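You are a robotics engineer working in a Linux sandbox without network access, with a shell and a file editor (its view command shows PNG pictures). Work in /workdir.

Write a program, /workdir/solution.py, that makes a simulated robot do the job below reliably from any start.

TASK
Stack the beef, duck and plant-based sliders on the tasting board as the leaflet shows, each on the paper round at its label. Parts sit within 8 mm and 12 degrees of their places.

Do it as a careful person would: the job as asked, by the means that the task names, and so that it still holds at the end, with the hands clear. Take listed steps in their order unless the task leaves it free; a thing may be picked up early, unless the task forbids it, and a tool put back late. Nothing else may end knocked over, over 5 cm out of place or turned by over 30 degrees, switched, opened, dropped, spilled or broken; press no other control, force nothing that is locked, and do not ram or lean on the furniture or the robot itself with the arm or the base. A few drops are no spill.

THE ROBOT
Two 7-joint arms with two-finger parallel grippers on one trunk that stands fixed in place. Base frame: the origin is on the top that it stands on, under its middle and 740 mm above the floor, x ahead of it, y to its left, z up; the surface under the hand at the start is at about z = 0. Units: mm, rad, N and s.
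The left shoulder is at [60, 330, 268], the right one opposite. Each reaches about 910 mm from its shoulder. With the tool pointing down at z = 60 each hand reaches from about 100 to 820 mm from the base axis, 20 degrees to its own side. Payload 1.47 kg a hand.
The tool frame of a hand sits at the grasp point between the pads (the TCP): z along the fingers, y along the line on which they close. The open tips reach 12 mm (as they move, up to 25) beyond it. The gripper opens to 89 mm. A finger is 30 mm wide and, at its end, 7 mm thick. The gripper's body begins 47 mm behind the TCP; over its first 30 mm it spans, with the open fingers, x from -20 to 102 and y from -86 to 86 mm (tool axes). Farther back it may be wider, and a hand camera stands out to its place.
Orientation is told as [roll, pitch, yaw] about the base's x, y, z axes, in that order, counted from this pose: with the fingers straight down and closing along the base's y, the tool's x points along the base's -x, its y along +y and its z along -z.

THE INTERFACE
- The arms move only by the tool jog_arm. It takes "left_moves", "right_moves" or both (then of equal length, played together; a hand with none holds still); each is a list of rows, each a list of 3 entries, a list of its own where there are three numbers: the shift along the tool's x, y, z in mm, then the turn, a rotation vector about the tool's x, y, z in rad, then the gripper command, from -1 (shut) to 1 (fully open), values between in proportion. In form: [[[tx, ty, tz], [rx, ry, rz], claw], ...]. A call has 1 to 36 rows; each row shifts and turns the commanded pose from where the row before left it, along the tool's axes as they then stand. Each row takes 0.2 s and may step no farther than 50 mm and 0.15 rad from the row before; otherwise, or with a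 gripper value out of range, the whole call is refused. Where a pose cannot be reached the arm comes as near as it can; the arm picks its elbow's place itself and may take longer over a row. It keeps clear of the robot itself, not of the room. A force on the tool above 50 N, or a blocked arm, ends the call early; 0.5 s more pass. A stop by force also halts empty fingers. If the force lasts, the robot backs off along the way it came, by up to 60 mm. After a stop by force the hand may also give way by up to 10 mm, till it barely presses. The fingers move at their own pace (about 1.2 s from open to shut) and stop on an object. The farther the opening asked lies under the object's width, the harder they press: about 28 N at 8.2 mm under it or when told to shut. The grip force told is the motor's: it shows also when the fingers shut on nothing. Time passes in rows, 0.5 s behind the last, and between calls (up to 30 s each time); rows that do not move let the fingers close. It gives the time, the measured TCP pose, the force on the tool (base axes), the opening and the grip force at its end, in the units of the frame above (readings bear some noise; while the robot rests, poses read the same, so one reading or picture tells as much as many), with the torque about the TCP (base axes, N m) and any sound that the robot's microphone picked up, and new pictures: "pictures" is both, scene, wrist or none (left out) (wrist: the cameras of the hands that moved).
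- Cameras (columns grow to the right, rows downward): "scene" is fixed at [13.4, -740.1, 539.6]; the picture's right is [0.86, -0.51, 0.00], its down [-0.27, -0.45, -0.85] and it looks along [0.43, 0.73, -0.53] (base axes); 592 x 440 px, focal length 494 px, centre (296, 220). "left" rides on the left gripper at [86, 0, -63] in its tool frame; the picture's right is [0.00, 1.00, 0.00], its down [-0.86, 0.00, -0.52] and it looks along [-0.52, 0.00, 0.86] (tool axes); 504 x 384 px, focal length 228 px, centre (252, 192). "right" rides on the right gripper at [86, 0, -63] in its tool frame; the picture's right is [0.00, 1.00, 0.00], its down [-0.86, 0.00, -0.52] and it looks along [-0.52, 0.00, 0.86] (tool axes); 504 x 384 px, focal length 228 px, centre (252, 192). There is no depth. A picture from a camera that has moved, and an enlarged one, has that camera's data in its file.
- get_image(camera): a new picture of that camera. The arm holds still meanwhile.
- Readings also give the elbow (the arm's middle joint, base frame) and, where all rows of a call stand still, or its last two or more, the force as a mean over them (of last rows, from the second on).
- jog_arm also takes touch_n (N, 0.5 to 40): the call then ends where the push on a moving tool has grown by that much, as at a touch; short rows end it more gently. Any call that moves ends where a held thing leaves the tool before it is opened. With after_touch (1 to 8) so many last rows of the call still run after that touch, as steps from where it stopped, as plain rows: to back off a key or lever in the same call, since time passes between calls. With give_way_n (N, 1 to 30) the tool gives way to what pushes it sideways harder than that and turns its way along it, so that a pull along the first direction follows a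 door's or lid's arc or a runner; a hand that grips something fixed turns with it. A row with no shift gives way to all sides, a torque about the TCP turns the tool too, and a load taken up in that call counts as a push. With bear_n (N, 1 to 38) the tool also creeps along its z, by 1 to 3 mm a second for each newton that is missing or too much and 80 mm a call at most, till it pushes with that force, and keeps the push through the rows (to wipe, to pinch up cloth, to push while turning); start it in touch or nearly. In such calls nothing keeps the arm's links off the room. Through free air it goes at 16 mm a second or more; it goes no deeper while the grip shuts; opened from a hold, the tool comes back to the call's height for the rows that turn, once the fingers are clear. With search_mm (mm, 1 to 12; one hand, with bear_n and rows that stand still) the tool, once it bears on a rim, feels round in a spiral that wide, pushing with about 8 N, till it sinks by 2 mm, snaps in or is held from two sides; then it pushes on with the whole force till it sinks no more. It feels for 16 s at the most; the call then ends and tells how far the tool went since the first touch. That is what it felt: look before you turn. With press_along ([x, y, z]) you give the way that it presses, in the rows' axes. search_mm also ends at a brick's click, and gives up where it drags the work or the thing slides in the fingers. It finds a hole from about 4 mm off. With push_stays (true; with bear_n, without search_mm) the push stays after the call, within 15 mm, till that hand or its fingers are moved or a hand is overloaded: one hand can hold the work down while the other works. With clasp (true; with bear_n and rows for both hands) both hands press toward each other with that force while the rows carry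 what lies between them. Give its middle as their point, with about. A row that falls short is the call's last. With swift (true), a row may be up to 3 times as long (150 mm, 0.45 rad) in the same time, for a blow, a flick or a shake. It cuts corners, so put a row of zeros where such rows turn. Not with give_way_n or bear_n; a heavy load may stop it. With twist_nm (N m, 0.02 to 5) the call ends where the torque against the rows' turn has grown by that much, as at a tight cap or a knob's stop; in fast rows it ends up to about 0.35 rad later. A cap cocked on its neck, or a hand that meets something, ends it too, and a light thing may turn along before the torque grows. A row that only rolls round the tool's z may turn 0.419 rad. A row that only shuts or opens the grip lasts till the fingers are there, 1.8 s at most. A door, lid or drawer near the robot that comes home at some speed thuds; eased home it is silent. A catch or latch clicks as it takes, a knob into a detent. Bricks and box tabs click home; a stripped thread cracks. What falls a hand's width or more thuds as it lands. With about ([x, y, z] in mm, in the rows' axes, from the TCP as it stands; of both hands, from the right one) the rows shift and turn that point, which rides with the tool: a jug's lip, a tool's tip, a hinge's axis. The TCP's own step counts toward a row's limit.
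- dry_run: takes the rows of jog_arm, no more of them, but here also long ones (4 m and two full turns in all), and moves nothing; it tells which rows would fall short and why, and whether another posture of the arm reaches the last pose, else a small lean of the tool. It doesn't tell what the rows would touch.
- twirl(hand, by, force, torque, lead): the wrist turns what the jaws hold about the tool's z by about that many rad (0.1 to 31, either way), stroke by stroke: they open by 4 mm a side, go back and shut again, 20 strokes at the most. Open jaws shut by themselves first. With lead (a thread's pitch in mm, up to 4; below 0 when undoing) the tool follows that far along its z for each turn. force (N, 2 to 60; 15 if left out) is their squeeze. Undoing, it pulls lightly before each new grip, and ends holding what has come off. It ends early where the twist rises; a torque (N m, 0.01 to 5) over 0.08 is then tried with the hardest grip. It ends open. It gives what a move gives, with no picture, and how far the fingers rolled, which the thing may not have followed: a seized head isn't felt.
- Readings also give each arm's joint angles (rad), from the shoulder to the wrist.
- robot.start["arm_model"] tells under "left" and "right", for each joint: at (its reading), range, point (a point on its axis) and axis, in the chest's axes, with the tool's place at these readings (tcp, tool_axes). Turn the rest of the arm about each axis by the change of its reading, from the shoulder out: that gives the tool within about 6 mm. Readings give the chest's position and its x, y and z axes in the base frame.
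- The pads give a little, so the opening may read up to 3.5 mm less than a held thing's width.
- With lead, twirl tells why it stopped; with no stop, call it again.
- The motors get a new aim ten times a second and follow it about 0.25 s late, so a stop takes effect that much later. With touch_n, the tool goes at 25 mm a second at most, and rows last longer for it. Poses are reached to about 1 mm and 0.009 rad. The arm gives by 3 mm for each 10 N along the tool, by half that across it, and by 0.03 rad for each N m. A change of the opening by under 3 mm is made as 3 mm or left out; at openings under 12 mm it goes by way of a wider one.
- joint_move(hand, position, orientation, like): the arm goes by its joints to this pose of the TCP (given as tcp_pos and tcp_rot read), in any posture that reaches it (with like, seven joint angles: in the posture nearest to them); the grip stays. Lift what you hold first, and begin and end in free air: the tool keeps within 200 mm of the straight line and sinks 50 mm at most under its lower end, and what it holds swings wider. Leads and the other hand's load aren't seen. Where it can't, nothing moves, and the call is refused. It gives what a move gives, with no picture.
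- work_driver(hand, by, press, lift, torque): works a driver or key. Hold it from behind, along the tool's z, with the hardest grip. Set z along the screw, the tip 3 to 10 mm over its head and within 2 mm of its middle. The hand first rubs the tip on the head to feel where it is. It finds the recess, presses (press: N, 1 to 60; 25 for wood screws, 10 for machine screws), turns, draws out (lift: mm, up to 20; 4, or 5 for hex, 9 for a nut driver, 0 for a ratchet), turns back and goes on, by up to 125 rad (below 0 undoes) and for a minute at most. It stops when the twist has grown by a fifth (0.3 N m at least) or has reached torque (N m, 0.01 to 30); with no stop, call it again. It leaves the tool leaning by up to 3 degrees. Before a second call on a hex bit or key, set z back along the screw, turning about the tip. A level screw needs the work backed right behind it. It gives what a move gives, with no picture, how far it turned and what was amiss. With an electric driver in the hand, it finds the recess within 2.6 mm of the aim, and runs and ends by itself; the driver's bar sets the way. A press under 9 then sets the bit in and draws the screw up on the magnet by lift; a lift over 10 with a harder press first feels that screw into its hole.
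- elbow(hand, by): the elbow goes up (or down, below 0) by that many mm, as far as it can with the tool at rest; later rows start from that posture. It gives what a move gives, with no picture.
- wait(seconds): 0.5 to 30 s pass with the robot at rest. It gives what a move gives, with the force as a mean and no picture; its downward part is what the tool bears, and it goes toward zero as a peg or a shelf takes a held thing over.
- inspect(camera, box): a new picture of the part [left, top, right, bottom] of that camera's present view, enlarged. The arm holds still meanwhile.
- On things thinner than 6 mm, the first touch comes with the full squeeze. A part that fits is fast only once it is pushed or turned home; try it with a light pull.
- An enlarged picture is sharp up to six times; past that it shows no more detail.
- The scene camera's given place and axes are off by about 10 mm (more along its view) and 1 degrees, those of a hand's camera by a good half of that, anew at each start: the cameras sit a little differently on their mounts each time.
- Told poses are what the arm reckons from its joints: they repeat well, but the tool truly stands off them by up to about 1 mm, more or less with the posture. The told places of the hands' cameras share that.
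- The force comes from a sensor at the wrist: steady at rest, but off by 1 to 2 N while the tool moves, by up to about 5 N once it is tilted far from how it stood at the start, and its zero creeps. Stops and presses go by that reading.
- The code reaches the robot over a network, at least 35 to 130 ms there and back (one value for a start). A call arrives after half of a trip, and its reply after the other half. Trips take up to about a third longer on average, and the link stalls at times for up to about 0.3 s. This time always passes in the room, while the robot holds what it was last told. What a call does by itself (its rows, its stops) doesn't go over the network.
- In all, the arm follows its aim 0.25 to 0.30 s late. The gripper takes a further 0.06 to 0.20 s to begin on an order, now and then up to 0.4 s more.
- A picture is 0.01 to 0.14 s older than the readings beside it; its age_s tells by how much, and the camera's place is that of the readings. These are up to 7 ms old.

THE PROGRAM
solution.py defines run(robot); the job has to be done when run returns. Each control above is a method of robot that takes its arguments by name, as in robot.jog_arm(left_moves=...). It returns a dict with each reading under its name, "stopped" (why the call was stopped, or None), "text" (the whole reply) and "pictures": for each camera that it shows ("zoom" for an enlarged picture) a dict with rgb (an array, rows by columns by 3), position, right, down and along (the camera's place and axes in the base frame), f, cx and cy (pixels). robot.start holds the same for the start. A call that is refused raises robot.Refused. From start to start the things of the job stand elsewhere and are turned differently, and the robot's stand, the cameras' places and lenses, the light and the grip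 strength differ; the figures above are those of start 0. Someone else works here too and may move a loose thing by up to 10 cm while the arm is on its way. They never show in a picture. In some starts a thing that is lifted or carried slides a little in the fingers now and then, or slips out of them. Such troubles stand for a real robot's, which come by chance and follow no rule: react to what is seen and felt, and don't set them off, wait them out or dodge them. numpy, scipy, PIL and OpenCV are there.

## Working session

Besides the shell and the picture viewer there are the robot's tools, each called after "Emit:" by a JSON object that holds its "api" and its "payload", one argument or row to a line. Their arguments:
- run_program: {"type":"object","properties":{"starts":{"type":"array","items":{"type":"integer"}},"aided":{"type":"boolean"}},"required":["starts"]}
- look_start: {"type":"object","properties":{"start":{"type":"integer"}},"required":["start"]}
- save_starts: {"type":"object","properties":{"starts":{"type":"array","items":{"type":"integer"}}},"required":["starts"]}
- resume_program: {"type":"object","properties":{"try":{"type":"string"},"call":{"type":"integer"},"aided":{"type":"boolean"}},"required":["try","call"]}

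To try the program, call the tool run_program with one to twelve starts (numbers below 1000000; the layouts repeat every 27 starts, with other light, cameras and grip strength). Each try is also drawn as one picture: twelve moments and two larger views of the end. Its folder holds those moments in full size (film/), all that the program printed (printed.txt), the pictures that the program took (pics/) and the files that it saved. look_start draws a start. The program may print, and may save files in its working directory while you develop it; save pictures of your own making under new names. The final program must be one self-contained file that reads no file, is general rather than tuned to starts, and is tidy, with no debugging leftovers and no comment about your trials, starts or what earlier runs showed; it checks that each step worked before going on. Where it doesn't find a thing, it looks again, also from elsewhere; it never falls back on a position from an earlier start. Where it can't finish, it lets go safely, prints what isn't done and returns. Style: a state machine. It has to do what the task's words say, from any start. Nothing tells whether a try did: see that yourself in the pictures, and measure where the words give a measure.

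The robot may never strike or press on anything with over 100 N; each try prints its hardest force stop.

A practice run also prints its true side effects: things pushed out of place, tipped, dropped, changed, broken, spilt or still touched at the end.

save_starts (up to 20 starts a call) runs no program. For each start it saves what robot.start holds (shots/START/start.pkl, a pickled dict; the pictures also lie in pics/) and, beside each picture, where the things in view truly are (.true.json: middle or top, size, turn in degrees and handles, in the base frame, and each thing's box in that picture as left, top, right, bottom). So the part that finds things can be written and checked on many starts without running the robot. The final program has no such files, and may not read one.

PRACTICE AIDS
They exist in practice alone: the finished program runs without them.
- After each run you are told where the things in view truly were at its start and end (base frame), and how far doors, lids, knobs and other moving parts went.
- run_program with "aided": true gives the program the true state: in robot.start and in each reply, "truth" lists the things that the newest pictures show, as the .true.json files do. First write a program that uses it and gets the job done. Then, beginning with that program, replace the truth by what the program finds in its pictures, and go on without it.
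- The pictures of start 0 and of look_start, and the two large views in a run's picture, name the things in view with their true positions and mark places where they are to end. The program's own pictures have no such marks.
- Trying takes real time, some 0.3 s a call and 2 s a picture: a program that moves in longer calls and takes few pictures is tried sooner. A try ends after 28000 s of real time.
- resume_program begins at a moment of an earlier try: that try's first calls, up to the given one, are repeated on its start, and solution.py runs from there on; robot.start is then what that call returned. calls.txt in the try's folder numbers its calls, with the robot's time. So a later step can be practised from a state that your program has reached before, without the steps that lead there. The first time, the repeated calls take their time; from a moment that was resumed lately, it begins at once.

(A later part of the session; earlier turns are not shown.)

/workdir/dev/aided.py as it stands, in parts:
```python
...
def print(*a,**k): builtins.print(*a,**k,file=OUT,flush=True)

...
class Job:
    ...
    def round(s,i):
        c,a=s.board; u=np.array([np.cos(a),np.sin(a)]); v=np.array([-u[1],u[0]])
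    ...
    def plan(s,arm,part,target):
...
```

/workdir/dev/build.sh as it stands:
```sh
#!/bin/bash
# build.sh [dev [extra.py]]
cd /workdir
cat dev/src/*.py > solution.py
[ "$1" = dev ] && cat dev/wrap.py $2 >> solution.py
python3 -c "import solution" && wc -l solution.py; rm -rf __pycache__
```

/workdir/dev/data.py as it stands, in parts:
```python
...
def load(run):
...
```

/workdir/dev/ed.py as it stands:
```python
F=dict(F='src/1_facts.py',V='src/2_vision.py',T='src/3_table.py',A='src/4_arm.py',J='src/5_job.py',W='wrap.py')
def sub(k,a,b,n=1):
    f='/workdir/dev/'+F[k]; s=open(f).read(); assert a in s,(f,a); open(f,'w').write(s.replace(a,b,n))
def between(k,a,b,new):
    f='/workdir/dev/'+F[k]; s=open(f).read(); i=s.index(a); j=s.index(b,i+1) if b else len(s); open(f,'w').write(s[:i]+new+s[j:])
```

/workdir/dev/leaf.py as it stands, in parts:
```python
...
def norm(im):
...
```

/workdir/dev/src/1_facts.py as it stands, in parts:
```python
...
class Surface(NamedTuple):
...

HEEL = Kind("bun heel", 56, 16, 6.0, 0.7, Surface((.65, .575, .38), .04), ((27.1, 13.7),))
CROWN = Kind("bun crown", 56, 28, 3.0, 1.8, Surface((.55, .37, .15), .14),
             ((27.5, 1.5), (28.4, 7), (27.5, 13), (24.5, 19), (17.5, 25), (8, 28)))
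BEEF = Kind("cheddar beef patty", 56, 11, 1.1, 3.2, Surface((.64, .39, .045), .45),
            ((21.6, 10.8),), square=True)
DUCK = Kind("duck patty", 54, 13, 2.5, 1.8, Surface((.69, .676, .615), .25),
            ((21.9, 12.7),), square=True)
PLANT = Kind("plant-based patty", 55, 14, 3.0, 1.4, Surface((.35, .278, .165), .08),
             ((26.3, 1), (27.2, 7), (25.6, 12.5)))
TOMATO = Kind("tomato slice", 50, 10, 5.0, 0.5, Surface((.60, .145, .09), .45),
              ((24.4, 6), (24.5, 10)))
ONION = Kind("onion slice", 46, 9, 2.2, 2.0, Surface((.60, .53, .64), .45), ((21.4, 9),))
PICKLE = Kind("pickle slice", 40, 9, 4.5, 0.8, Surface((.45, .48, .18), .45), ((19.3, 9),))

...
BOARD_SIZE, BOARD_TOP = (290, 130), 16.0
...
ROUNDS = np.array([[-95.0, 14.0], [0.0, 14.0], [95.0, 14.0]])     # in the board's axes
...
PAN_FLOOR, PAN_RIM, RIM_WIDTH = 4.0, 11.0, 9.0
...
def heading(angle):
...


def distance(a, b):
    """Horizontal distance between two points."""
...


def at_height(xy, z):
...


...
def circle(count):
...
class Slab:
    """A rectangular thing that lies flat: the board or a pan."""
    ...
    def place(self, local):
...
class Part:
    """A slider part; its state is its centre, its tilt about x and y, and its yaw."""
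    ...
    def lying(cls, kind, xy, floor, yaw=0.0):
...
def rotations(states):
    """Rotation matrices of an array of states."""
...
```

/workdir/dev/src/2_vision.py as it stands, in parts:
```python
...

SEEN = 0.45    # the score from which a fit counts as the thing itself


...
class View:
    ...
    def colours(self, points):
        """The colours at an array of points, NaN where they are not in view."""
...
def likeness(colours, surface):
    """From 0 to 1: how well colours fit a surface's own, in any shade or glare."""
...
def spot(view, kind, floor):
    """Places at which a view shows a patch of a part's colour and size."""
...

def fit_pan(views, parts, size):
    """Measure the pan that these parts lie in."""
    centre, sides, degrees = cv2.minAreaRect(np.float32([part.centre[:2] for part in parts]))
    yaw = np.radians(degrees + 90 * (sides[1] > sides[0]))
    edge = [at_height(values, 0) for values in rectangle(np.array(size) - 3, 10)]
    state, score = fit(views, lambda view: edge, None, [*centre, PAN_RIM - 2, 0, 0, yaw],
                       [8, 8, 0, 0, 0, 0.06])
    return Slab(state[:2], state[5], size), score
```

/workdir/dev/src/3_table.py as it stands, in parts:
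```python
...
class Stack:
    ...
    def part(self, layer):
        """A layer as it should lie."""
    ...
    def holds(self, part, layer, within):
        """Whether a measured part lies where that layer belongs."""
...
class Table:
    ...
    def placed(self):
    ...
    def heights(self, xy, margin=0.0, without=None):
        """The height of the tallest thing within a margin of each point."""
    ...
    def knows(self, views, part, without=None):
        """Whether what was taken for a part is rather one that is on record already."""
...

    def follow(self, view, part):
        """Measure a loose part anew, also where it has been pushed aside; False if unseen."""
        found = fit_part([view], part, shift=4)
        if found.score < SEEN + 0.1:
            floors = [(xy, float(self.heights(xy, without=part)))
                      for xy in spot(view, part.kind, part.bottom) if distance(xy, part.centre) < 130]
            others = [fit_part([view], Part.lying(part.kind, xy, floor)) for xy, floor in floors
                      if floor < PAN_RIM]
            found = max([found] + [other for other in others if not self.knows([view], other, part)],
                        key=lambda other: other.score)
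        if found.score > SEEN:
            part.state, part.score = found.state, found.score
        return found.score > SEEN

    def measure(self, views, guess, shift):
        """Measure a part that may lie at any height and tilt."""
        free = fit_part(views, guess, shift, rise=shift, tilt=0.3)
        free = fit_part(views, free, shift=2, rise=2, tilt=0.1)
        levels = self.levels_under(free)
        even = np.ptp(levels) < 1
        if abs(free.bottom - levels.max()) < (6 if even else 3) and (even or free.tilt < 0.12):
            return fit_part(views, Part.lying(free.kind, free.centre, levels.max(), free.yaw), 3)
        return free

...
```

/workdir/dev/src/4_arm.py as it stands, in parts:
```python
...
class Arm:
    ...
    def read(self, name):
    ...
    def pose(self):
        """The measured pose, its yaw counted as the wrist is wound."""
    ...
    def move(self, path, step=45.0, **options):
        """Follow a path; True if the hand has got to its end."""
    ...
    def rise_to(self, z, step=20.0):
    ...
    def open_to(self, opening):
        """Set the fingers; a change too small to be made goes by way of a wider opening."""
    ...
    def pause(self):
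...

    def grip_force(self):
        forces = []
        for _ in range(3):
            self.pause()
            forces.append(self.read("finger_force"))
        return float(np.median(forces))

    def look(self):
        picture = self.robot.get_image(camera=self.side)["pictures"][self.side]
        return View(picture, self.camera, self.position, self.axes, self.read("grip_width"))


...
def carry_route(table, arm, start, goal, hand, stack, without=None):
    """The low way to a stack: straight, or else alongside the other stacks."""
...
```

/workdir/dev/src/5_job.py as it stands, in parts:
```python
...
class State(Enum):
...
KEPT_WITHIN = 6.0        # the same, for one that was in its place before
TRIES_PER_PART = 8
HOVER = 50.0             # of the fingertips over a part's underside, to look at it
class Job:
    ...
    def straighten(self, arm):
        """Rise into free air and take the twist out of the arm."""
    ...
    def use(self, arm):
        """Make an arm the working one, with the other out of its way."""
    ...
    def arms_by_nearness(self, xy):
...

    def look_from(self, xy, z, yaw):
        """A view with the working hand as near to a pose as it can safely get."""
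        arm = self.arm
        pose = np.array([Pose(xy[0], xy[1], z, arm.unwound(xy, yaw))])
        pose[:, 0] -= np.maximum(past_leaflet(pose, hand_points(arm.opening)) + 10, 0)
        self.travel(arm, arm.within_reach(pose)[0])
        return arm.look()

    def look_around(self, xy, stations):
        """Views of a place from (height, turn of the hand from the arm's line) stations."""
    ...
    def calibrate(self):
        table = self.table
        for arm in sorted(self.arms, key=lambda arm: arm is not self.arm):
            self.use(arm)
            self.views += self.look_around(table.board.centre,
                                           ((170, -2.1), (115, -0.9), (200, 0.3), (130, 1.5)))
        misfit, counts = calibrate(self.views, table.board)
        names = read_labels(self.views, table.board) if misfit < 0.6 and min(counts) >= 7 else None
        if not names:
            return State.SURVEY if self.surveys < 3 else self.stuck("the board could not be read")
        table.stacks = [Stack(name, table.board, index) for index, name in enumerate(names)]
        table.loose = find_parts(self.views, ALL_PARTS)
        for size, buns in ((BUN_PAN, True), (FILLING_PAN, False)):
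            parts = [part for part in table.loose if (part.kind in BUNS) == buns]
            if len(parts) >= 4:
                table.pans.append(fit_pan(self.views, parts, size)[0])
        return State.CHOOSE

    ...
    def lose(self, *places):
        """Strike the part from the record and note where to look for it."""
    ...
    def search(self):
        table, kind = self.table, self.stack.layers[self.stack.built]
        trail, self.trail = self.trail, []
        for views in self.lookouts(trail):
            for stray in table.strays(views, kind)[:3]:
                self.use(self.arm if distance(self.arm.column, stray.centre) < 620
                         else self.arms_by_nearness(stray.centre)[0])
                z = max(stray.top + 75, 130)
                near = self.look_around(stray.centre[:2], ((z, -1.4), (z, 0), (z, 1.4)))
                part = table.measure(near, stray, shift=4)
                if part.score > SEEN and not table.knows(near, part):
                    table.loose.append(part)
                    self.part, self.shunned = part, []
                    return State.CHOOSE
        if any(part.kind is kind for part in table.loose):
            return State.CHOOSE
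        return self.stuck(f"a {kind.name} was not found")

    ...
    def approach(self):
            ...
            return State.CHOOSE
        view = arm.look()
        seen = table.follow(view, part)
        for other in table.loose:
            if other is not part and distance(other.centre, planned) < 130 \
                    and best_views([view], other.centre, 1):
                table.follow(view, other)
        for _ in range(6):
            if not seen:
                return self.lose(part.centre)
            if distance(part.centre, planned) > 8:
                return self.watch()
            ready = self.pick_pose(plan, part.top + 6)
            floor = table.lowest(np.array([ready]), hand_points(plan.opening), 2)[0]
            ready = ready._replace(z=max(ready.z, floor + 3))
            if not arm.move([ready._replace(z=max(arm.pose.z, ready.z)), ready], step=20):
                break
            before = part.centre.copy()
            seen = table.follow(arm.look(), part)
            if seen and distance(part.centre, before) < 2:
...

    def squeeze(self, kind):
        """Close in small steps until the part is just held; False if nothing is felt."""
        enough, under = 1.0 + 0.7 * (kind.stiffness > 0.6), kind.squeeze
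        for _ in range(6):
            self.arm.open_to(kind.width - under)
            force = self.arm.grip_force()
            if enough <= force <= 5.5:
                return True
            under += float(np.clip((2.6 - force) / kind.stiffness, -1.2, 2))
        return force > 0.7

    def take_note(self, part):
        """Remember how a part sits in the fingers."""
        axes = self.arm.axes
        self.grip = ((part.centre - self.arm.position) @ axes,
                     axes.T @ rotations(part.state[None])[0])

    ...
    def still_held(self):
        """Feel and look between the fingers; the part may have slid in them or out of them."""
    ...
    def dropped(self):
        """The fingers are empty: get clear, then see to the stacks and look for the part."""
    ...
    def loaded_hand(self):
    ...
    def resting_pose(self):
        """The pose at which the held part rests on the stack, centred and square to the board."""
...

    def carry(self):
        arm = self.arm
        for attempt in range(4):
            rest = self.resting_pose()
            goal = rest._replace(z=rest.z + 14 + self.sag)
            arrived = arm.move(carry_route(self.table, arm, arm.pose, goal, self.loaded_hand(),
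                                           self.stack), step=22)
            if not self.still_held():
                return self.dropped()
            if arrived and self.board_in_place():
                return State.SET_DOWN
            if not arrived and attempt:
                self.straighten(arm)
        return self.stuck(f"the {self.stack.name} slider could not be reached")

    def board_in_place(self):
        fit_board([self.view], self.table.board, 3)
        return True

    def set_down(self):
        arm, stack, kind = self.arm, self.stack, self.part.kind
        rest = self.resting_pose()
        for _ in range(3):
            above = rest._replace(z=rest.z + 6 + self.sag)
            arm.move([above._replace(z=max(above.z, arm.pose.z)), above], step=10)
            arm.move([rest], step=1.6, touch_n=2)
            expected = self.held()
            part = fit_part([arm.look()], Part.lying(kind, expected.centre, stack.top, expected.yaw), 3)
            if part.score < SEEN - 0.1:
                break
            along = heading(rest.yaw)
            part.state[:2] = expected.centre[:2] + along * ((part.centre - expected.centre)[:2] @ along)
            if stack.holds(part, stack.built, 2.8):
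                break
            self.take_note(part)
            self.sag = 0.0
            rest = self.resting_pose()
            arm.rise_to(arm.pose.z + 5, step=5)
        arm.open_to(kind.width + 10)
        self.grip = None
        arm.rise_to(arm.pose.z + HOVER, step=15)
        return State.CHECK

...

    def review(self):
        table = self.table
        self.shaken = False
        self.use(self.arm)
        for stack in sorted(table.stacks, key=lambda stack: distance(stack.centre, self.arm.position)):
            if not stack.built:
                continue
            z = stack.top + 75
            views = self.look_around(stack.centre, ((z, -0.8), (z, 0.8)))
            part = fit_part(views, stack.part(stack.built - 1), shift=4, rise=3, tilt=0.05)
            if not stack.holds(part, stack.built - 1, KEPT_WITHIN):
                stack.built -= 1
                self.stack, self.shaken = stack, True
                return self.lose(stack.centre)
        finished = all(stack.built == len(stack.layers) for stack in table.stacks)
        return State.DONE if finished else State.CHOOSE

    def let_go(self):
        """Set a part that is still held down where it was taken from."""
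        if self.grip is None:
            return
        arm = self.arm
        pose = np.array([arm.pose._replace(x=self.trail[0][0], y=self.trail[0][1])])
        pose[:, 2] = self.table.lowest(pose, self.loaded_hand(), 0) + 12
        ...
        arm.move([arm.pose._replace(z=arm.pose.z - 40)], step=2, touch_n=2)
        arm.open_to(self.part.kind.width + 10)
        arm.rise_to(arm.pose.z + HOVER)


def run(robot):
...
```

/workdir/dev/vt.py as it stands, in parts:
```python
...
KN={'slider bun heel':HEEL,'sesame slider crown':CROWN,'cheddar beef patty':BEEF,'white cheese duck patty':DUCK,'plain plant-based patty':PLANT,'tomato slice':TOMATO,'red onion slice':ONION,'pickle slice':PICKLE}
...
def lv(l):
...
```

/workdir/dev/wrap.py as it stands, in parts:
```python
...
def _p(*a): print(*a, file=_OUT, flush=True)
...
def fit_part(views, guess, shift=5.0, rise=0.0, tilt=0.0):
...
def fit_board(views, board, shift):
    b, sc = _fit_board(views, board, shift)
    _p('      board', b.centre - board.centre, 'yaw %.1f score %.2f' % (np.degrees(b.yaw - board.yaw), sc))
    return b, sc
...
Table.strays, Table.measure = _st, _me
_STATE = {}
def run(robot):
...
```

Emit:
{"api": "resume_program", "payload": {
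  "try": "016_start16",
  "call": 50
}}

```text
start 16: the program ran to its end; ended at 1417 s after 991 calls; force stops 0; side effects: none; picture: runs/017_start16/film.png
truly, at the start (base frame, mm): tasting board middle [338.0, 47.0, 8.0], turned -93.0 degrees; slider bun heel middle [176.0, 452.0, 12.0], turned -88.0 degrees; cheddar beef patty middle [248.0, -188.0, 10.0], turned -108.0 degrees; cheddar beef patty middle [277.0, -376.0, 10.0], turned -108.0 degrees; pickle slice middle [196.0, -350.0, 9.0], turned -108.0 degrees; sesame slider crown middle [261.0, 455.0, 18.0], turned -88.0 degrees; slider bun heel middle [178.0, 367.0, 12.0], turned -88.0 degrees; white cheese duck patty middle [384.0, -321.0, 11.0], turned -108.0 degrees; tomato slice middle [329.0, -214.0, 9.0], turned -108.0 degrees; red onion slice middle [303.0, -295.0, 9.0], turned -108.0 degrees; sesame slider crown middle [263.0, 370.0, 18.0], turned -88.0 degrees; slider bun heel middle [181.0, 282.0, 12.0], turned -88.0 degrees; tomato slice middle [358.0, -402.0, 9.0], turned -108.0 degrees; plain plant-based patty middle [222.0, -269.0, 11.0], turned -108.0 degrees; pickle slice middle [410.0, -240.0, 9.0], turned -108.0 degrees; sesame slider crown middle [266.0, 285.0, 18.0], turned -88.0 degrees
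truly, at the end (base frame, mm): tasting board middle [338.0, 47.0, 8.0], turned -93.0 degrees; slider bun heel middle [176.0, 452.0, 12.0], turned -88.0 degrees; cheddar beef patty middle [248.0, -188.0, 10.0], turned -108.0 degrees; cheddar beef patty middle [277.0, -376.0, 10.0], turned -108.0 degrees; pickle slice middle [196.0, -350.0, 9.0], turned -108.0 degrees; sesame slider crown middle [261.0, 455.0, 18.0], turned -88.0 degrees; slider bun heel middle [179.0, 367.0, 12.0], turned -88.0 degrees; white cheese duck patty middle [384.0, -321.0, 11.0], turned -108.0 degrees; tomato slice middle [329.0, -214.0, 9.0], turned -108.0 degrees; sesame slider crown middle [264.0, 370.0, 18.0], turned -88.0 degrees; slider bun heel middle [158.0, 292.0, 12.0], turned -91.0 degrees; plain plant-based patty middle [222.0, -269.0, 11.0], turned -108.0 degrees; pickle slice middle [410.0, -240.0, 9.0], turned -108.0 degrees; sesame slider crown middle [266.0, 285.0, 18.0], turned -88.0 degrees; shallow bun pan middle [221.0, 368.0, 6.0], turned -88.0 degrees; leaflet middle [562.0, 177.0, 133.0], turned -101.0 degrees
one 11
two 10
ramp 10
slow 0
steps 0
```

```bash
cd /workdir; f=runs/017_start16/out.txt; grep ^one $f | head -16; grep ^two $f | head -6;  grep ^ramp $f | sed -n '1,8p;25,30p'; grep ^slow $f | sed -n '1,3p'; grep ^steps $f | sed -n 1,3p; sed -n '50,62p' runs/017_start16/calls.txt
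```

```text
one  [(50.8, 3.7), (50.8, 3.0), (50.8, 3.1), (50.8, 3.5)]
one ODD [(50.0, 8.7), (52.1, 7.9), (53.1, 7.5), (47.2, 15.6)]
one  [(50.4, 3.4), (50.4, 3.8), (50.4, 3.6), (50.4, 3.8)]
one ODD [(47.7, 16.7), (50.4, 1.5), (50.4, 0.1), (50.8, 2.7)]
one  [(51.7, 4.3), (51.2, 3.5), (51.2, 2.9), (51.2, 3.1)]
one  [(50.8, 3.3), (50.8, 3.8), (50.8, 4.0), (50.8, 3.6)]
one ODD [(50.0, 10.0), (52.7, 6.0), (50.8, 3.2), (50.8, 3.1)]
one  [(51.7, 4.0), (51.2, 2.9), (51.2, 3.5), (51.2, 3.6)]
one  [(50.8, 4.5), (50.8, 3.3), (50.8, 3.1), (50.8, 3.2)]
one ODD [(50.4, 6.0), (50.8, 7.6), (59.6, 0.0), (50.4, 8.6)]
one  [(50.8, 4.0), (51.2, 3.3), (51.2, 3.0), (51.2, 3.5)]
one  [(50.8, 3.7), (50.8, 4.0), (50.8, 4.0), (50.8, 3.5)]
one ODD [(46.4, 12.8), (51.7, 4.6), (50.8, 3.4), (50.8, 3.0)]
one ODD [(47.7, 15.9), (50.8, 6.0), (54.0, 0.1), (50.8, 2.1)]
one ODD [(52.5, 10.0), (52.5, 0.3), (59.2, 0.1), (50.0, 0.2)]
one  [(50.8, 3.5), (50.8, 3.6), (50.8, 3.2), (50.8, 3.7)]
two ODD [(58.4, 0.0), (58.0, 1.3), (50.0, 2.4), (50.0, 2.7), (50.0, 3.0)]
two  [(58.0, 0.0), (50.8, 2.1), (50.8, 2.1), (50.8, 1.7), (50.8, 2.2)]
two  [(57.5, 0.1), (50.4, 3.4), (50.0, 2.4), (50.0, 2.5), (50.0, 2.4)]
two ODD [(58.0, 0.0), (50.0, 6.8), (51.2, 3.6), (50.8, 2.4), (50.8, 1.7)]
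two  [(57.5, 0.1), (50.8, 2.3), (50.4, 2.4), (50.4, 2.0), (50.4, 1.9)]
two ODD [(58.4, 0.1), (57.5, 0.8), (45.1, 11.1), (51.2, 1.3), (46.4, 14.3)]
ramp  [(51.7, 4.2), (50.8, 1.8), (50.8, 1.6), (50.8, 1.7)]
ramp ODD [(52.5, 5.3), (50.0, 1.9), (50.0, 2.1), (50.0, 2.4)]
ramp ODD [(45.1, 12.2), (51.2, 1.0), (51.2, 1.2), (51.2, 1.4)]
ramp  [(50.0, 4.2), (50.8, 2.0), (50.8, 1.7), (50.8, 2.0)]
ramp ODD [(46.8, 15.4), (50.8, 2.3), (50.8, 1.6), (50.8, 1.8)]
ramp ODD [(51.2, 1.5), (45.6, 11.9), (50.4, 3.4), (50.4, 2.1)]
ramp ODD [(45.6, 12.4), (51.2, 1.1), (50.8, 1.9), (50.8, 1.0)]
ramp  [(50.4, 2.1), (50.4, 1.9), (50.4, 2.5), (50.4, 1.7)]
ramp  [(50.0, 0.0), (50.0, 0.9), (50.0, 0.5), (50.0, 0.3)]
ramp  [(50.0, 0.6), (50.0, 0.1), (50.0, 0.2), (50.0, 0.1)]
ramp  [(50.4, 0.1), (50.4, 0.1), (50.4, 0.0), (50.4, 0.0)]
ramp  [(50.0, 0.0), (50.0, 0.2), (50.0, 0.1), (50.0, 0.0)]
ramp  [(50.0, 0.0), (50.0, 0.1), (50.0, 0.1), (50.0, 0.5)]
ramp  [(50.0, 0.1), (50.0, 0.0), (50.0, 0.1), (50.0, 0.0)]
slow  [(50.0, 0.4), (50.0, 0.5), (50.0, 0.3), (50.0, 0.4)]
slow  [(50.0, 0.3), (50.0, 1.3), (50.0, 0.3), (50.0, 0.9)]
slow  [(50.0, 0.1), (50.0, 0.0), (50.0, 0.1), (50.0, 0.0)]
steps  [(57.1, 0.1), (53.1, 0.0), (50.0, 0.0), (50.0, 0.0), (50.0, 0.0), (50.0, 0.1)]
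steps  [(57.1, 0.1), (53.1, 0.0), (50.0, 0.0), (50.0, 0.1), (50.0, 0.2), (50.0, 0.1)]
steps  [(57.1, 0.1), (53.1, 0.0), (50.0, 0.1), (50.0, 0.0), (50.0, 0.1), (50.0, 0.0)]
50 87.4 s jog_arm
51 88.2 s jog_arm
52 89.8 s wait
53 91.6 s jog_arm
54 92.7 s wait
55 94.0 s wait
56 95.1 s wait
57 96.3 s jog_arm
58 97.9 s wait
59 99.4 s jog_arm
60 100.5 s wait
61 101.6 s wait
62 102.7 s wait
```

```bash
cd /workdir; grep -A5 "plan \[68.0, [-0-9.]*, 0.0," runs/016_start5/out.txt | grep '#' | head -4 | cut -c1-100
cat > solution.py <<'E'
import numpy as np
def run(robot):
    Z=[0,0,0]
    def row(w): return [Z,Z,2*w/89-1]
    def go(ws):
        r=robot.jog_arm(left_moves=[row(w) for w in ws]); return r
    def rd(r): return (r['left_grip_width'],r['left_finger_force'])
    out=open('out.txt','w')
    methods={'one':[[50]],'slow':[[64,64,60.5,60.5,57,57,57,53.5,53.5,53.5,50]],'steps':[[57],[53.5],[50]],'last':[[53.4],[50]],'light':[[52]]}
    bad=dict.fromkeys(methods,0)
    for i in range(14):
        for name,calls in methods.items():
            go([64]); log=[]
            for c in calls: r=go(c); log.append(rd(r))
            for _ in range(3): log.append(rd(robot.wait(seconds=0.5)))
            tail=np.array(log[-4:])
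            odd=np.ptp(tail[:,0])>1.2 or tail[:,1].max()>5
            bad[name]+=int(odd)
            print(name,'ODD' if odd else '',log,file=out)
    print(bad)
    r=go([0]); print(r['text'][:900]); robot.wait(seconds=3)
    go([68])
E
```

```text
   #78 jog_a l12 [309.3 526.7  23.3] rot [0.0, 0.0, -2.83] w 67.9 ff 0.2 F [-0.5  0.1  1.5] j [ 0.4 
   #79 jog_a l2 [308.5 526.3  28.6] rot [0.0, -0.0, -2.83] w 67.9 ff 0.0 F [-0.1  0.3  0.1] j [ 0.4 
   #80 jog_a l1 [309.  526.1  29.3] rot [0.0, -0.0, -2.83] w 51.3 ff 3.1 F [-1.1 -0.4  2.4] j [ 0.3 
   #81 wait l [309.  526.2  29.2] rot [0.0, -0.0, -2.83] w 51.3 ff 1.9 F [-0.3  0.   2.1] j [ 0.4 -0
```

Emit:
{"api": "resume_program", "payload": {
  "try": "016_start5",
  "call": 79
}}

```text
start 5: the program ran to its end; ended at 623 s after 395 calls; force stops 0; side effects: slider heel1 broken; picture: runs/018_start5/film.png
truly, at the start (base frame, mm): tasting board middle [308.0, 238.0, 8.0], turned -8.0 degrees; slider bun heel middle [339.0, 606.0, 12.0], turned -111.0 degrees; cheddar beef patty middle [163.0, 30.0, 10.0], turned -77.0 degrees; cheddar beef patty middle [284.0, -117.0, 10.0], turned -77.0 degrees; pickle slice middle [201.0, -136.0, 9.0], turned -77.0 degrees; sesame slider crown middle [418.0, 576.0, 18.0], turned -111.0 degrees; slider bun heel middle [309.0, 527.0, 12.0], turned -111.0 degrees; white cheese duck patty middle [348.0, -15.0, 11.0], turned -77.0 degrees; tomato slice middle [246.0, 49.0, 9.0], turned -77.0 degrees; red onion slice middle [265.0, -34.0, 9.0], turned -77.0 degrees; sesame slider crown middle [388.0, 496.0, 18.0], turned -111.0 degrees; slider bun heel middle [278.0, 447.0, 12.0], turned -111.0 degrees; tomato slice middle [367.0, -97.0, 9.0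], turned -77.0 degrees; plain plant-based patty middle [182.0, -53.0, 11.0], turned -77.0 degrees; pickle slice middle [329.0, 68.0, 9.0], turned -77.0 degrees; sesame slider crown middle [357.0, 417.0, 18.0], turned -111.0 degrees
truly, at the end (base frame, mm): tasting board middle [308.0, 238.0, 8.0], turned -8.0 degrees; slider bun heel middle [340.0, 607.0, 12.0], turned -111.0 degrees; cheddar beef patty middle [163.0, 30.0, 10.0], turned -77.0 degrees; cheddar beef patty middle [284.0, -117.0, 10.0], turned -77.0 degrees; pickle slice middle [201.0, -136.0, 9.0], turned -77.0 degrees; sesame slider crown middle [419.0, 576.0, 18.0], turned -111.0 degrees; slider bun heel middle [304.0, 525.0, 12.0], turned -117.0 degrees; white cheese duck patty middle [348.0, -15.0, 11.0], turned -77.0 degrees; tomato slice middle [246.0, 49.0, 9.0], turned -77.0 degrees; red onion slice middle [265.0, -34.0, 9.0], turned -77.0 degrees; sesame slider crown middle [388.0, 497.0, 18.0], turned -111.0 degrees; slider bun heel middle [405.0, 238.0, 24.0], turned -135.0 degrees; tomato slice middle [367.0, -97.0, 9.0], turned -77.0 degrees; plain plant-based patty middle [182.0, -53.0, 11.0], turned -77.0 degrees; pickle slice middle [329.0, 68.0, 9.0], turned -77.0 degrees; sesame slider crown middle [358.0, 417.0, 18.0], turned -111.0 degrees
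{'one': 2, 'slow': 3, 'steps': 2, 'last': 3, 'light': 2}
clock: 617.1
left_tcp_pos: [308.5, 526.5, 30.4]
left_tcp_rot: [0.01, -0.016, -2.829]
left_contact_force: [-2.9, -2.5, 8.9]
left_mean force: [-1.68, -1.39, 6.2]
left_torque: [-0.14, 0.0, -0.02]
left_grip_width: 35.7
left_finger_force: 21.9
left_joint angles: [0.349, -0.086, -1.056, 2.78, -0.171, 0.428, -0.236]
left_elbow: [76.0, 373.0, 561.9]
right_tcp_pos: [309.0, -642.9, 259.4]
right_tcp_rot: [0.0, 0.004, -2.599]
right_contact_force: [0.5, -0.3, -0.5]
right_mean force: [0.62, -0.3, -0.51]
right_torque: [0.03, 0.08, 0.02]
right_grip_width: 88.7
right_finger_force: 0.0
right_joint angles: [0.396, -0.625, -1.059, 2.18, -0.548, 1.339, -0.972]
right_elbow: [-60.9, -430.0, 520.9]
left joints allow a turn about the tool's z of: [3.491, -3.316]
chest position: [0.3, 0.0, 268.2]
chest axes: [[1.0, 0.0, 0.0001], [0.0, 1.0, 0.0001], [-0.0001, -0.0001, 1.0]]
```

```bash
cd /workdir; f=runs/018_start5/out.txt; grep ODD $f; grep -v ODD $f | sed -n '1,5p;50,55p'
```

```text
steps ODD [(57.1, 0.0), (53.6, 0.7), (55.1, 1.4), (57.7, 0.1), (51.3, 2.3), (50.8, 2.3)]
one ODD [(49.6, 0.0), (51.6, 2.6), (51.3, 2.0), (51.3, 2.1)]
light ODD [(52.8, 0.9), (53.9, 5.6), (52.5, 1.2), (52.5, 0.9)]
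slow ODD [(53.1, 5.8), (51.3, 1.7), (51.3, 1.9), (51.3, 1.9)]
steps ODD [(56.8, 0.1), (53.9, 0.7), (51.9, 5.4), (50.8, 1.6), (50.8, 2.0), (50.8, 1.8)]
slow ODD [(56.8, 0.8), (50.5, 1.9), (50.5, 2.0), (50.5, 2.6)]
last ODD [(53.9, 0.8), (53.9, 1.1), (50.5, 2.2), (50.5, 2.5), (50.5, 2.0)]
light ODD [(58.9, 1.0), (52.5, 0.5), (52.5, 0.6), (52.5, 1.0)]
last ODD [(53.9, 0.6), (59.7, 0.2), (49.9, 2.4), (49.9, 2.2), (49.9, 2.6)]
one ODD [(49.9, 0.0), (53.6, 1.2), (50.8, 1.4), (50.8, 1.8)]
slow ODD [(54.8, 0.0), (50.5, 2.3), (50.5, 1.8), (50.5, 1.9)]
last ODD [(53.6, 0.5), (49.3, 13.3), (51.3, 2.8), (50.8, 1.3), (50.8, 1.9)]
one  [(51.3, 2.9), (51.3, 2.2), (51.3, 2.5), (51.3, 2.3)]
slow  [(50.8, 2.4), (50.8, 2.4), (50.8, 2.7), (50.8, 2.6)]
last  [(53.9, 0.9), (50.5, 3.3), (50.5, 2.6), (50.5, 3.0), (50.5, 2.8)]
light  [(52.8, 1.9), (52.8, 1.7), (52.5, 1.7), (52.5, 1.3)]
slow  [(50.8, 3.2), (50.5, 2.1), (50.5, 1.9), (50.5, 2.7)]
slow  [(49.9, 2.7), (49.9, 2.3), (49.9, 2.5), (49.9, 1.8)]
steps  [(56.8, 0.0), (53.9, 0.2), (49.9, 3.0), (49.9, 2.3), (49.9, 2.7), (49.9, 2.3)]
last  [(53.9, 0.5), (49.9, 3.4), (49.9, 2.8), (49.9, 2.2), (49.9, 2.2)]
light  [(52.5, 1.6), (51.9, 0.9), (51.9, 0.6), (51.9, 1.2)]
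one  [(50.8, 2.6), (50.8, 1.6), (50.8, 1.7), (50.8, 1.6)]
slow  [(49.9, 2.4), (49.9, 2.1), (49.9, 2.2), (49.9, 2.4)]
```

```bash
cd /workdir/dev; cat > t2.py <<'E'
from vt import *
import collections
# colours of top faces of lying parts in close views
rows=collections.defaultdict(list)
for run in sorted(glob.glob('/workdir/runs/01[56]_*')):
    L=load(run)
    for l in L[16:]:
        if l['tag'] not in('approach','check','review','search'): continue
        v=None
        for t in l['truth']:
            k=KN.get(t['name'])
            if not k or t['tilt']>3: continue
            c=np.array(t['centre'])
            if any(KN.get(u['name']) and u is not t and distance(u['centre'],c)<30 and u['centre'][2]>c[2] for u in l['truth']): continue
            if distance(c,l['pos'])>25: continue
            v=v or lv(l)
            p=Part(k,np.r_[c,0,0,np.radians(t['yaw'])])
            radius, height = max(k.rings, key=lambda ring: ring[0] + ring[1] / 2)
            face = np.vstack([at_height(share * radius * circle(12), height - k.height / 2) for share in (.25, .5, .75)]) @ rotations(p.state[None])[0].T + c
            rows[k.name].append((run[-10:],l['n'],v.colours(face)))
pickle.dump(dict(rows),open('faces.pkl','wb'))
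E
python3 t2.py; cat > t3.py <<'E'
from vt import *
rows=pickle.load(open('faces.pkl','rb'))
for k in KN.values():
    r=rows[k.name]; f=np.array([np.nanmean(likeness(c,k.top)) for _,_,c in r]); o=np.argsort(f)[:3]
    cols=np.array([np.nanmedian(c,axis=0) for _,_,c in r])
    print(k.name[:12].ljust(12),len(r),'pct',np.round(np.percentile(f,[0,5,25,50]),2).tolist(),'med',np.round(np.median(cols,axis=0),2).tolist(),[(r[i][0][-7:],[round(float(x),2) for x in cols[i]]) for i in o])
E
python3 t3.py
```

```text
bun heel     73 pct [0.94, 0.95, 0.97, 0.98] med [0.6200000047683716, 0.550000011920929, 0.3700000047683716] [('_start0', [0.34, 0.3, 0.18]), ('_start4', [0.42, 0.37, 0.24]), ('_start4', [0.48, 0.42, 0.27])]
bun crown    73 pct [0.84, 0.85, 0.87, 0.89] med [0.550000011920929, 0.38999998569488525, 0.20000000298023224] [('start21', [0.41, 0.29, 0.16]), ('_start5', [0.54, 0.39, 0.23]), ('start16', [0.67, 0.48, 0.25])]
cheddar beef 47 pct [0.79, 0.88, 0.93, 0.95] med [0.6100000143051147, 0.3799999952316284, 0.05000000074505806] [('_start4', [0.79, 0.55, 0.38]), ('_start0', [0.9, 0.58, 0.27]), ('_start4', [0.47, 0.3, 0.14])]
duck patty   23 pct [0.85, 0.89, 0.93, 0.99] med [0.6399999856948853, 0.6200000047683716, 0.5899999737739563] [('start16', [0.54, 0.54, 0.51]), ('_start5', [0.64, 0.62, 0.59]), ('start21', [0.62, 0.62, 0.58])]
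plant-based  46 pct [0.26, 0.31, 0.64, 0.77] med [0.3400000035762787, 0.2800000011920929, 0.20000000298023224] [('_start4', [0.27, 0.24, 0.21]), ('_start4', [0.26, 0.23, 0.19]), ('_start4', [0.24, 0.22, 0.18])]
tomato slice 62 pct [0.28, 0.71, 0.79, 0.82] med [0.5400000214576721, 0.15000000596046448, 0.09000000357627869] [('_start0', [0.97, 0.68, 0.68]), ('_start0', [0.55, 0.33, 0.33]), ('start21', [0.83, 0.44, 0.42])]
onion slice  18 pct [0.75, 0.81, 0.86, 0.9] med [0.5899999737739563, 0.5400000214576721, 0.6399999856948853] [('_start2', [0.4, 0.37, 0.42]), ('start16', [0.35, 0.32, 0.39]), ('_start2', [0.59, 0.55, 0.64])]
pickle slice 61 pct [0.16, 0.21, 0.84, 0.92] med [0.4399999976158142, 0.47999998927116394, 0.2199999988079071] [('_start2', [0.42, 0.45, 0.41]), ('_start2', [0.42, 0.44, 0.4]), ('_start2', [0.45, 0.49, 0.43])]
```

```bash
cd /workdir/dev; python3 - <<'E'
from ed import *
sub('F',"Surface((.35, .278, .165), .08)","Surface((.34, .275, .17), .35)")
sub('V',"SEEN = 0.45    # the score from which a fit counts as the thing itself","SEEN = 0.45      # the score from which a fit counts as the thing itself\nGLIMPSED = 0.2   # the same under glare, for a thing that fits just where it is expected")
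between('T',"    def follow(self","    def measure",'''    def follow(self, view, part):
        """Measure a loose part anew, also where it has been pushed aside; False if unseen."""
        found = fit_part([view], part, shift=4)
        if found.score < SEEN + 0.1:
            floors = [(xy, float(self.heights(xy, without=part)))
                      for xy in spot(view, part.kind, part.bottom) if distance(xy, part.centre) < 130]
            others = [fit_part([view], Part.lying(part.kind, xy, floor)) for xy, floor in floors
                      if floor < PAN_RIM]
            found = max([found] + [other for other in others if other.score > SEEN
                                   and not self.knows([view], other, part)],
                        key=lambda other: other.score)
        seen = found.score > (GLIMPSED if distance(found.centre, part.centre) < 2.5 else SEEN)
        if seen:
            part.state, part.score = found.state, found.score
        return seen

''')
between('A',"    def grip_force(self):","    def look(self):",'''    def grip_force(self):
        """The mean grip force, once the fingers have come to rest."""
        readings = []
        for _ in range(10):
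            self.pause()
            readings = readings[-2:] + [(self.read("grip_width"), self.read("finger_force"))]
            if len(readings) == 3 and (np.ptp(readings, axis=0) < (0.7, 1.6)).all():
                break
        return float(np.mean(readings, axis=0)[1])

''')
sub('J',"""            if not seen:
                return self.lose(part.centre)
""","""            if not seen:
                self.shunned.append(plan.pick_yaw)
                return self.lose(part.centre)
""")
sub('J',"""                    self.part, self.shunned = part, []
""","""                    self.part = part
""")
E
python3 t3.py | grep plant | cut -c1-50; python3 vt3.py 2>&1 | tail -32 | cut -c1-170
```

```text
plant-based  46 pct [0.59, 0.64, 0.83, 0.89] med [
start14 14 maxerr 1.8 minscore 0.65 4.2s [0.66, 0.7]
start16 15 maxerr 4.0 minscore 0.67 4.0s [0.66, 0.71]
_start2 15 maxerr 4.1 minscore 0.74 3.8s [0.73, 0.71]
start21 15 maxerr 2.6 minscore 0.55 3.4s [0.64, 0.72]
start25 15 maxerr 2.7 minscore 0.68 3.6s [0.69, 0.73]
start35 15 maxerr 1.5 minscore 0.59 4.2s [0.67, 0.76]
start39 15 maxerr 3.2 minscore 0.60 3.6s [('[-0.6 -1.8]', -0.1, 0.71), ('[-0.8 -0.7]', -0.2, 0.71)]
_start4 15 maxerr 6.5 minscore 0.76 4.3s [0.67, ('[ 0.1 -2.5]', 0.1, 0.73)]
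_start5 15 maxerr 2.7 minscore 0.51 4.1s [0.69, 0.71]
_start9 15 maxerr 3.1 minscore 0.66 4.6s [0.71, 0.68]
_start0 15 maxerr 4.0 minscore 0.70 4.0s [0.7, 0.71]
bun heel             0.69-0.85 0.19-0.36 0.08-0.20 0.06-0.23 0.00-0.09 0.01-0.03 0.00-0.00 0.00-0.32
cheddar beef patty   0.00-0.09 0.73-0.84 0.00-0.00 0.17-0.53 0.00-0.04 0.02-0.13 0.00-0.00 0.00-0.15
pickle slice         0.03-0.09 0.02-0.03 0.62-0.85 0.00-0.01 0.00-0.08 0.00-0.00 0.00-0.04 0.02-0.06
bun crown            0.04-0.09 0.51-0.60 0.00-0.01 0.67-0.81 0.00-0.00 0.02-0.05 0.00-0.00 0.08-0.31
duck patty           0.01-0.03 0.03-0.14 0.00-0.04 0.00-0.02 0.71-0.89 0.01-0.08 0.02-0.07 0.00-0.08
tomato slice         0.00-0.00 0.00-0.10 0.00-0.00 0.00-0.02 0.00-0.01 0.51-0.79 0.00-0.05 0.00-0.01
onion slice          0.00-0.00 0.00-0.00 0.00-0.00 0.00-0.00 0.00-0.01 0.00-0.00 0.55-0.87 0.00-0.00
plant-based patty    0.56-0.67 0.37-0.41 0.11-0.14 0.17-0.44 0.01-0.06 0.07-0.09 0.00-0.00 0.76-0.82
```

```bash
cd /workdir/dev; python3 - <<'E'
from ed import *
sub('W',"_STATE = {}","""_gf = Arm.grip_force
def _g(s):
    f = _gf(s); j = _STATE['px'].job
    _p('      GRIP', _STATE['px'].state, j.part and j.part.kind.name.replace(' ', '_'), '%.1f %.1f %.1f' % (j.part.kind.width - s.opening if j.part else 0, s.read('grip_width'), f))
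    return f
Arm.grip_force = _g
_STATE = {}""")
E
cat > x_hard.py <<'E'
def _hard(self, kind):
    goal = HARD[len(self.table.placed()) % 3]; under = kind.squeeze
    for _ in range(7):
        self.arm.open_to(kind.width - under)
        force = self.arm.grip_force()
        if abs(force - goal) < 1.2: break
        under += float(np.clip((goal - force) / max(kind.stiffness, 1.2), -2, 4))
    print(kind.name[:8], '%.1f:%.1f' % (under, force), end='; ')
    return True
HARD = (5, 7.5, 10.5)
Job.squeeze = _hard
E
./build.sh dev dev/x_hard.py
```

```text
1496 solution.py
```

Emit:
{"api": "run_program", "payload": {
  "starts": [0,21],
  "aided": true
}}

```text
start 0: the program ran to its end; ended at 796 s after 625 calls; force stops 0; side effects: slider pickle0 broken; picture: runs/019_start0/film.png
truly, at the start (base frame, mm): tasting board middle [334.0, 68.0, 8.0], turned -11.0 degrees; slider bun heel middle [274.0, 427.0, 12.0], turned -77.0 degrees; cheddar beef patty middle [245.0, -197.0, 10.0], turned -87.0 degrees; cheddar beef patty middle [338.0, -363.0, 10.0], turned -87.0 degrees; pickle slice middle [253.0, -367.0, 9.0], turned -87.0 degrees; sesame slider crown middle [357.0, 446.0, 18.0], turned -77.0 degrees; slider bun heel middle [292.0, 344.0, 12.0], turned -77.0 degrees; white cheese duck patty middle [419.0, -275.0, 11.0], turned -87.0 degrees; tomato slice middle [330.0, -194.0, 9.0], turned -87.0 degrees; red onion slice middle [334.0, -278.0, 9.0], turned -87.0 degrees; sesame slider crown middle [375.0, 363.0, 18.0], turned -77.0 degrees; slider bun heel middle [310.0, 261.0, 12.0], turned -77.0 degrees; tomato slice middle [423.0, -359.0, 9.0], turned -87.0 degrees; plain plant-based patty middle [249.0, -282.0, 11.0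], turned -87.0 degrees; pickle slice middle [415.0, -190.0, 9.0], turned -87.0 degrees; sesame slider crown middle [393.0, 280.0, 18.0], turned -77.0 degrees
truly, at the end (base frame, mm): tasting board middle [334.0, 68.0, 8.0], turned -11.0 degrees; slider bun heel middle [245.0, 100.0, 24.0], turned -88.0 degrees; cheddar beef patty middle [244.0, 99.0, 37.0], turned -11.0 degrees; cheddar beef patty middle [243.0, 100.0, 48.0], turned -101.0 degrees; pickle slice middle [243.0, 99.0, 58.0], turned -9.0 degrees; sesame slider crown middle [244.0, 99.0, 77.0], turned -119.0 degrees; slider bun heel middle [338.0, 82.0, 24.0], turned -103.0 degrees; white cheese duck patty middle [337.0, 82.0, 38.0], turned -101.0 degrees; tomato slice middle [338.0, 79.0, 50.0], turned -74.0 degrees; red onion slice middle [337.0, 81.0, 59.0], turned -64.0 degrees; sesame slider crown middle [337.0, 83.0, 78.0], turned -101.0 degrees; slider bun heel middle [430.0, 65.0, 24.0], turned -95.0 degrees; tomato slice middle [433.0, 64.0, 37.0], turned -76.0 degrees; plain plant-based patty middle [430.0, 63.0, 49.0], turned -51.0 degrees; pickle slice middle [430.0, 64.0, 60.0], turned -87.0 degrees; sesame slider crown middle [430.0, 65.0, 79.0], turned -143.0 degrees
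bun heel 8.5:4.4; bun heel 12.9:7.5; bun heel 15.4:10.1; tomato s 9.2:4.0; duck pat 5.8:7.2; cheddar  4.6:10.5; plant-ba 4.2:4.5; tomato s 13.4:6.5; cheddar  4.4:10.1; pickle s 10.3:4.3; onion sl 5.1:6.6; pickle s 16.3:9.8; bun crow 5.5:5.8; bun crow 6.8:6.9; bun crow 6.8:11.5; The three sliders are stacked.
t=796 calls=625 cpu=20 unseen ['tomato slice'] search>choose(duck2 #320)

start 21: the program ran to its end; ended at 899 s after 712 calls; force stops 0; side effects: slider tomato0 broken; slider pickle0 broken; picture: runs/019_start21/film.png
truly, at the start (base frame, mm): tasting board middle [379.0, 216.0, 8.0], turned -90.0 degrees; slider bun heel middle [259.0, 646.0, 12.0], turned -106.0 degrees; cheddar beef patty middle [191.0, -19.0, 10.0], turned -99.0 degrees; cheddar beef patty middle [250.0, -200.0, 10.0], turned -99.0 degrees; pickle slice middle [166.0, -187.0, 9.0], turned -99.0 degrees; sesame slider crown middle [341.0, 622.0, 18.0], turned -106.0 degrees; slider bun heel middle [235.0, 565.0, 12.0], turned -106.0 degrees; white cheese duck patty middle [347.0, -128.0, 11.0], turned -99.0 degrees; tomato slice middle [276.0, -32.0, 9.0], turned -99.0 degrees; red onion slice middle [263.0, -116.0, 9.0], turned -99.0 degrees; sesame slider crown middle [317.0, 541.0, 18.0], turned -106.0 degrees; slider bun heel middle [211.0, 483.0, 12.0], turned -106.0 degrees; tomato slice middle [334.0, -212.0, 9.0], turned -99.0 degrees; plain plant-based patty middle [179.0, -103.0, 11.0], turned -99.0 degrees; pickle slice middle [360.0, -44.0, 9.0], turned -99.0 degrees; sesame slider crown middle [293.0, 459.0, 18.0], turned -106.0 degrees
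truly, at the end (base frame, mm): tasting board middle [379.0, 216.0, 8.0], turned -90.0 degrees; slider bun heel middle [395.0, 310.0, 24.0], turned -175.0 degrees; cheddar beef patty middle [392.0, 312.0, 37.0], turned -90.0 degrees; cheddar beef patty middle [393.0, 311.0, 48.0], turned -84.0 degrees; sesame slider crown middle [393.0, 310.0, 77.0], turned -132.0 degrees; slider bun heel middle [395.0, 215.0, 24.0], turned -130.0 degrees; white cheese duck patty middle [393.0, 215.0, 38.0], turned -88.0 degrees; tomato slice middle [393.0, 119.0, 37.0], turned -99.0 degrees; red onion slice middle [392.0, 216.0, 59.0], turned -96.0 degrees; sesame slider crown middle [394.0, 216.0, 78.0], turned -137.0 degrees; slider bun heel middle [395.0, 121.0, 24.0], turned -137.0 degrees; tomato slice middle [393.0, 214.0, 50.0], turned -81.0 degrees; plain plant-based patty middle [394.0, 121.0, 49.0], turned -81.0 degrees; pickle slice middle [392.0, 310.0, 58.0], turned -90.0 degrees; sesame slider crown middle [395.0, 120.0, 79.0], turned -88.0 degrees; shallow bun pan middle [276.0, 553.0, 6.0], turned -106.0 degrees
bun heel 8.5:4.0; bun heel 12.4:7.2; bun heel 11.2:6.6; bun heel 15.3:9.7; bun heel 14.0:9.5; cheddar  2.0:4.9; duck pat 5.9:7.8; tomato s 17.7:11.1; cheddar  2.2:4.5; tomato s 11.7:7.3; plant-ba 7.0:10.0; pickle s 7.4:3.9; onion sl 5.1:8.1; pickle s 15.0:11.4; bun crow 4.1:4.1; bun crow 4.8:6.5; bun crow 8.9:10.1; The three sliders are stacked.
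t=899 calls=712 cpu=22 check>choose(duck0 #116) search>choose(duck0 #127) check>choose(beef0 #212) search>choose(beef0 #223)
```

```bash
cd /workdir/dev; python3 - <<'E'
from ed import *
sub('F','"bun heel", 56, 16, 6.0, 0.7','"bun heel", 56, 16, 7.3, 0.8')
sub('F','"bun crown", 56, 28, 3.0, 1.8','"bun crown", 56, 28, 3.6, 1.6')
sub('F','patty", 56, 11, 1.1, 3.2','patty", 56, 11, 1.7, 2.6')
sub('F','patty", 54, 13, 2.5, 1.8','patty", 54, 13, 3.4, 1.7')
sub('F','patty", 55, 14, 3.0, 1.4','patty", 55, 14, 3.8, 1.8')
sub('F','slice", 50, 10, 5.0, 0.5','slice", 50, 10, 7.3, 0.6')
sub('F','slice", 46, 9, 2.2, 2.0','slice", 46, 9, 3.0, 1.8')
sub('F','slice", 40, 9, 4.5, 0.8','slice", 40, 9, 6.8, 0.7')
between('J',"    def squeeze(self","    def take_note",'''    def squeeze(self, kind):
        """Close until the part is held, but lightly; False if nothing is felt."""
        under = kind.squeeze
        for _ in range(4):
            self.arm.open_to(kind.width - under)
            force = self.arm.grip_force()
            if GRIP_FORCES[0] <= force <= GRIP_FORCES[1]:
                return True
            under += float(np.clip((np.mean(GRIP_FORCES) - force) / kind.stiffness, -2, 2))
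        return force > 1

''')
sub('J',"TRIES_PER_PART = 8","GRIP_FORCES = (1.9, 5.5)   # enough to hold a part, too little to dent it\nTRIES_PER_PART = 8")
E
cat > t4.py <<'E'
from vt import *
rng=np.random.default_rng(1); good=[];bad=[];wide=[]
for run in sorted(glob.glob('/workdir/runs/016_*')):
    L=load(run); tb=[t for l in L[:16] for t in l['truth'] if t['name']=='tasting board'][0]
    B=Slab(np.array(tb['centre'][:2],float),np.radians(tb['yaw']),BOARD_SIZE)
    for l in [l for l in L if l['tag']=='carry'][::2]:
        v=lv(l); b,s=fit_board([v],B,3); good.append((s,distance(b.centre,B.centre),max(np.linalg.norm(b.place(ROUNDS)-B.place(ROUNDS),axis=1))))
        d=rng.uniform(5,100); G=Slab(B.centre+d*heading(rng.uniform(0,7)),B.yaw+rng.normal()*.05,BOARD_SIZE)
        b,s=fit_board([v],G,3); bad.append((round(d),round(s,2),round(distance(b.centre,G.centre))))
good=np.array(good); print(np.percentile(good,[0,10,50,90,100],axis=0).round(2).tolist()); print(sorted(bad))
E
python3 t4.py
```

```text
[[0.28, 0.16, 0.3], [0.31, 0.33, 0.72], [0.39, 0.89, 1.45], [0.5, 1.7, 2.57], [0.57, 2.13, 3.64]]
[(6, 0.35, 6), (8, 0.4, 7), (11, 0.36, 10), (13, 0.38, 11), (16, 0.4, 14), (17, 0.21, 10), (19, 0.22, 6), (22, 0.09, 4), (23, 0.09, 4), (24, 0.21, 9), (28, 0.1, 0), (29, 0.14, 4), (30, 0.11, 4), (30, 0.11, 5), (31, 0.15, 3), (32, 0.11, 5), (36, 0.11, 4), (41, 0.12, 4), (45, 0.09, 5), (48, 0.08, 5), (48, 0.09, 3), (54, 0.05, 2), (54, 0.07, 6), (55, 0.18, 3), (57, 0.1, 2), (63, 0.17, 3), (65, 0.05, 0), (65, 0.06, 6), (66, 0.07, 2), (66, 0.09, 8), (67, 0.08, 3), (68, 0.09, 2), (69, 0.16, 7), (78, 0.12, 3), (83, 0.4, 14), (84, 0.05, 5), (84, 0.08, 8), (85, 0.05, 5), (88, 0.09, 8), (89, 0.08, 3), (95, 0.03, 5), (96, 0.12, 0)]
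```

```bash
cd /workdir/dev; python3 - <<'E'
from ed import *
sub('V',"GLIMPSED = 0.2 ","BOARD_SEEN = 0.24\nGLIMPSED = 0.2 ")
sub('V',"def fit_pan(",'''def refind_board(views, board):
    """Measure a board that may have been pushed aside."""
    steps = np.arange(-100, 101, 25)
    guesses = [Slab(board.centre + [x, y], board.yaw, BOARD_SIZE)
               for x in steps for y in steps if np.hypot(x, y) < 115]
    best, _ = max((fit_board(views, guess, 10) for guess in guesses), key=lambda result: result[1])
    return fit_board(views, best, 3)


def fit_pan(''')
between('J',"    def carry(self):","    def set_down",'''    def carry(self):
        arm, board_checked = self.arm, False
        for attempt in range(4):
            rest = self.resting_pose()
            goal = rest._replace(z=rest.z + 14 + self.sag)
            arrived = arm.move(carry_route(self.table, arm, arm.pose, goal, self.loaded_hand(),
                                           self.stack), step=22)
            if not self.still_held():
                return self.dropped()
            if arrived and (board_checked or self.follow_board([self.view])):
                return State.SET_DOWN
            board_checked |= arrived
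            if not arrived and attempt:
                self.straighten(arm)
        self.let_go()
        self.shunned.append(self.plan.pick_yaw)
        return self.lose(*self.trail)

    def follow_board(self, views):
        """True if the views show the board in its place; if not, it is looked for."""
        board = self.table.board
        found, score = fit_board(views, board, 3)
        if score > BOARD_SEEN and distance(found.centre, board.centre) < 3.5:
            return True
        found, score = refind_board(self.look_around(board.centre, ((170, -0.7), (170, 0.7))), board)
        if score > BOARD_SEEN and np.abs(found.place(ROUNDS) - board.place(ROUNDS)).max() > 2.5:
            board.centre, board.yaw = found.centre, found.yaw
        return False

''')
between('J',"    def review(self):","    def let_go",'''    def review(self):
        table = self.table
        self.shaken = False
        begun = [stack for stack in table.stacks if stack.built]
        for stack in sorted(begun, key=lambda stack: distance(stack.centre, self.arm.position)):
            self.turn_to(stack.centre)
            z = stack.top + 75
            views = self.look_around(stack.centre, ((z, -0.8), (z, 0.8)))
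            self.follow_board(views)
            part = fit_part(views, stack.part(stack.built - 1), shift=4, rise=3, tilt=0.05)
            if not stack.holds(part, stack.built - 1, KEPT_WITHIN):
                stack.built -= 1
                self.stack, self.shaken = stack, True
                return self.lose(stack.centre)
        finished = all(stack.built == len(stack.layers) for stack in table.stacks)
        return State.DONE if finished else State.CHOOSE

''')
sub('J',"""                self.use(self.arm if distance(self.arm.column, stray.centre) < 620
                         else self.arms_by_nearness(stray.centre)[0])
""","""                self.turn_to(stray.centre)
""")
sub('J',"    def look_from(self",'''    def turn_to(self, xy):
        """Change arms if the working one is too far from a place."""
        if distance(self.arm.column, xy) > 660:
            self.use(self.arms_by_nearness(xy)[0])

    def look_from(self''')
sub('J',"""        arm.open_to(self.part.kind.width + 10)
        arm.rise_to(arm.pose.z + HOVER)
""","""        arm.open_to(self.part.kind.width + 10)
        self.grip = None
        arm.rise_to(arm.pose.z + HOVER)
""")
sub('J',"""        if not names:
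            return""","""        if not names:
            self.views = []
            return""")
sub('W',"    _p('      board',","    if shift < 5: _p('      board',")
E
./build.sh dev
```

```text
1512 solution.py
```

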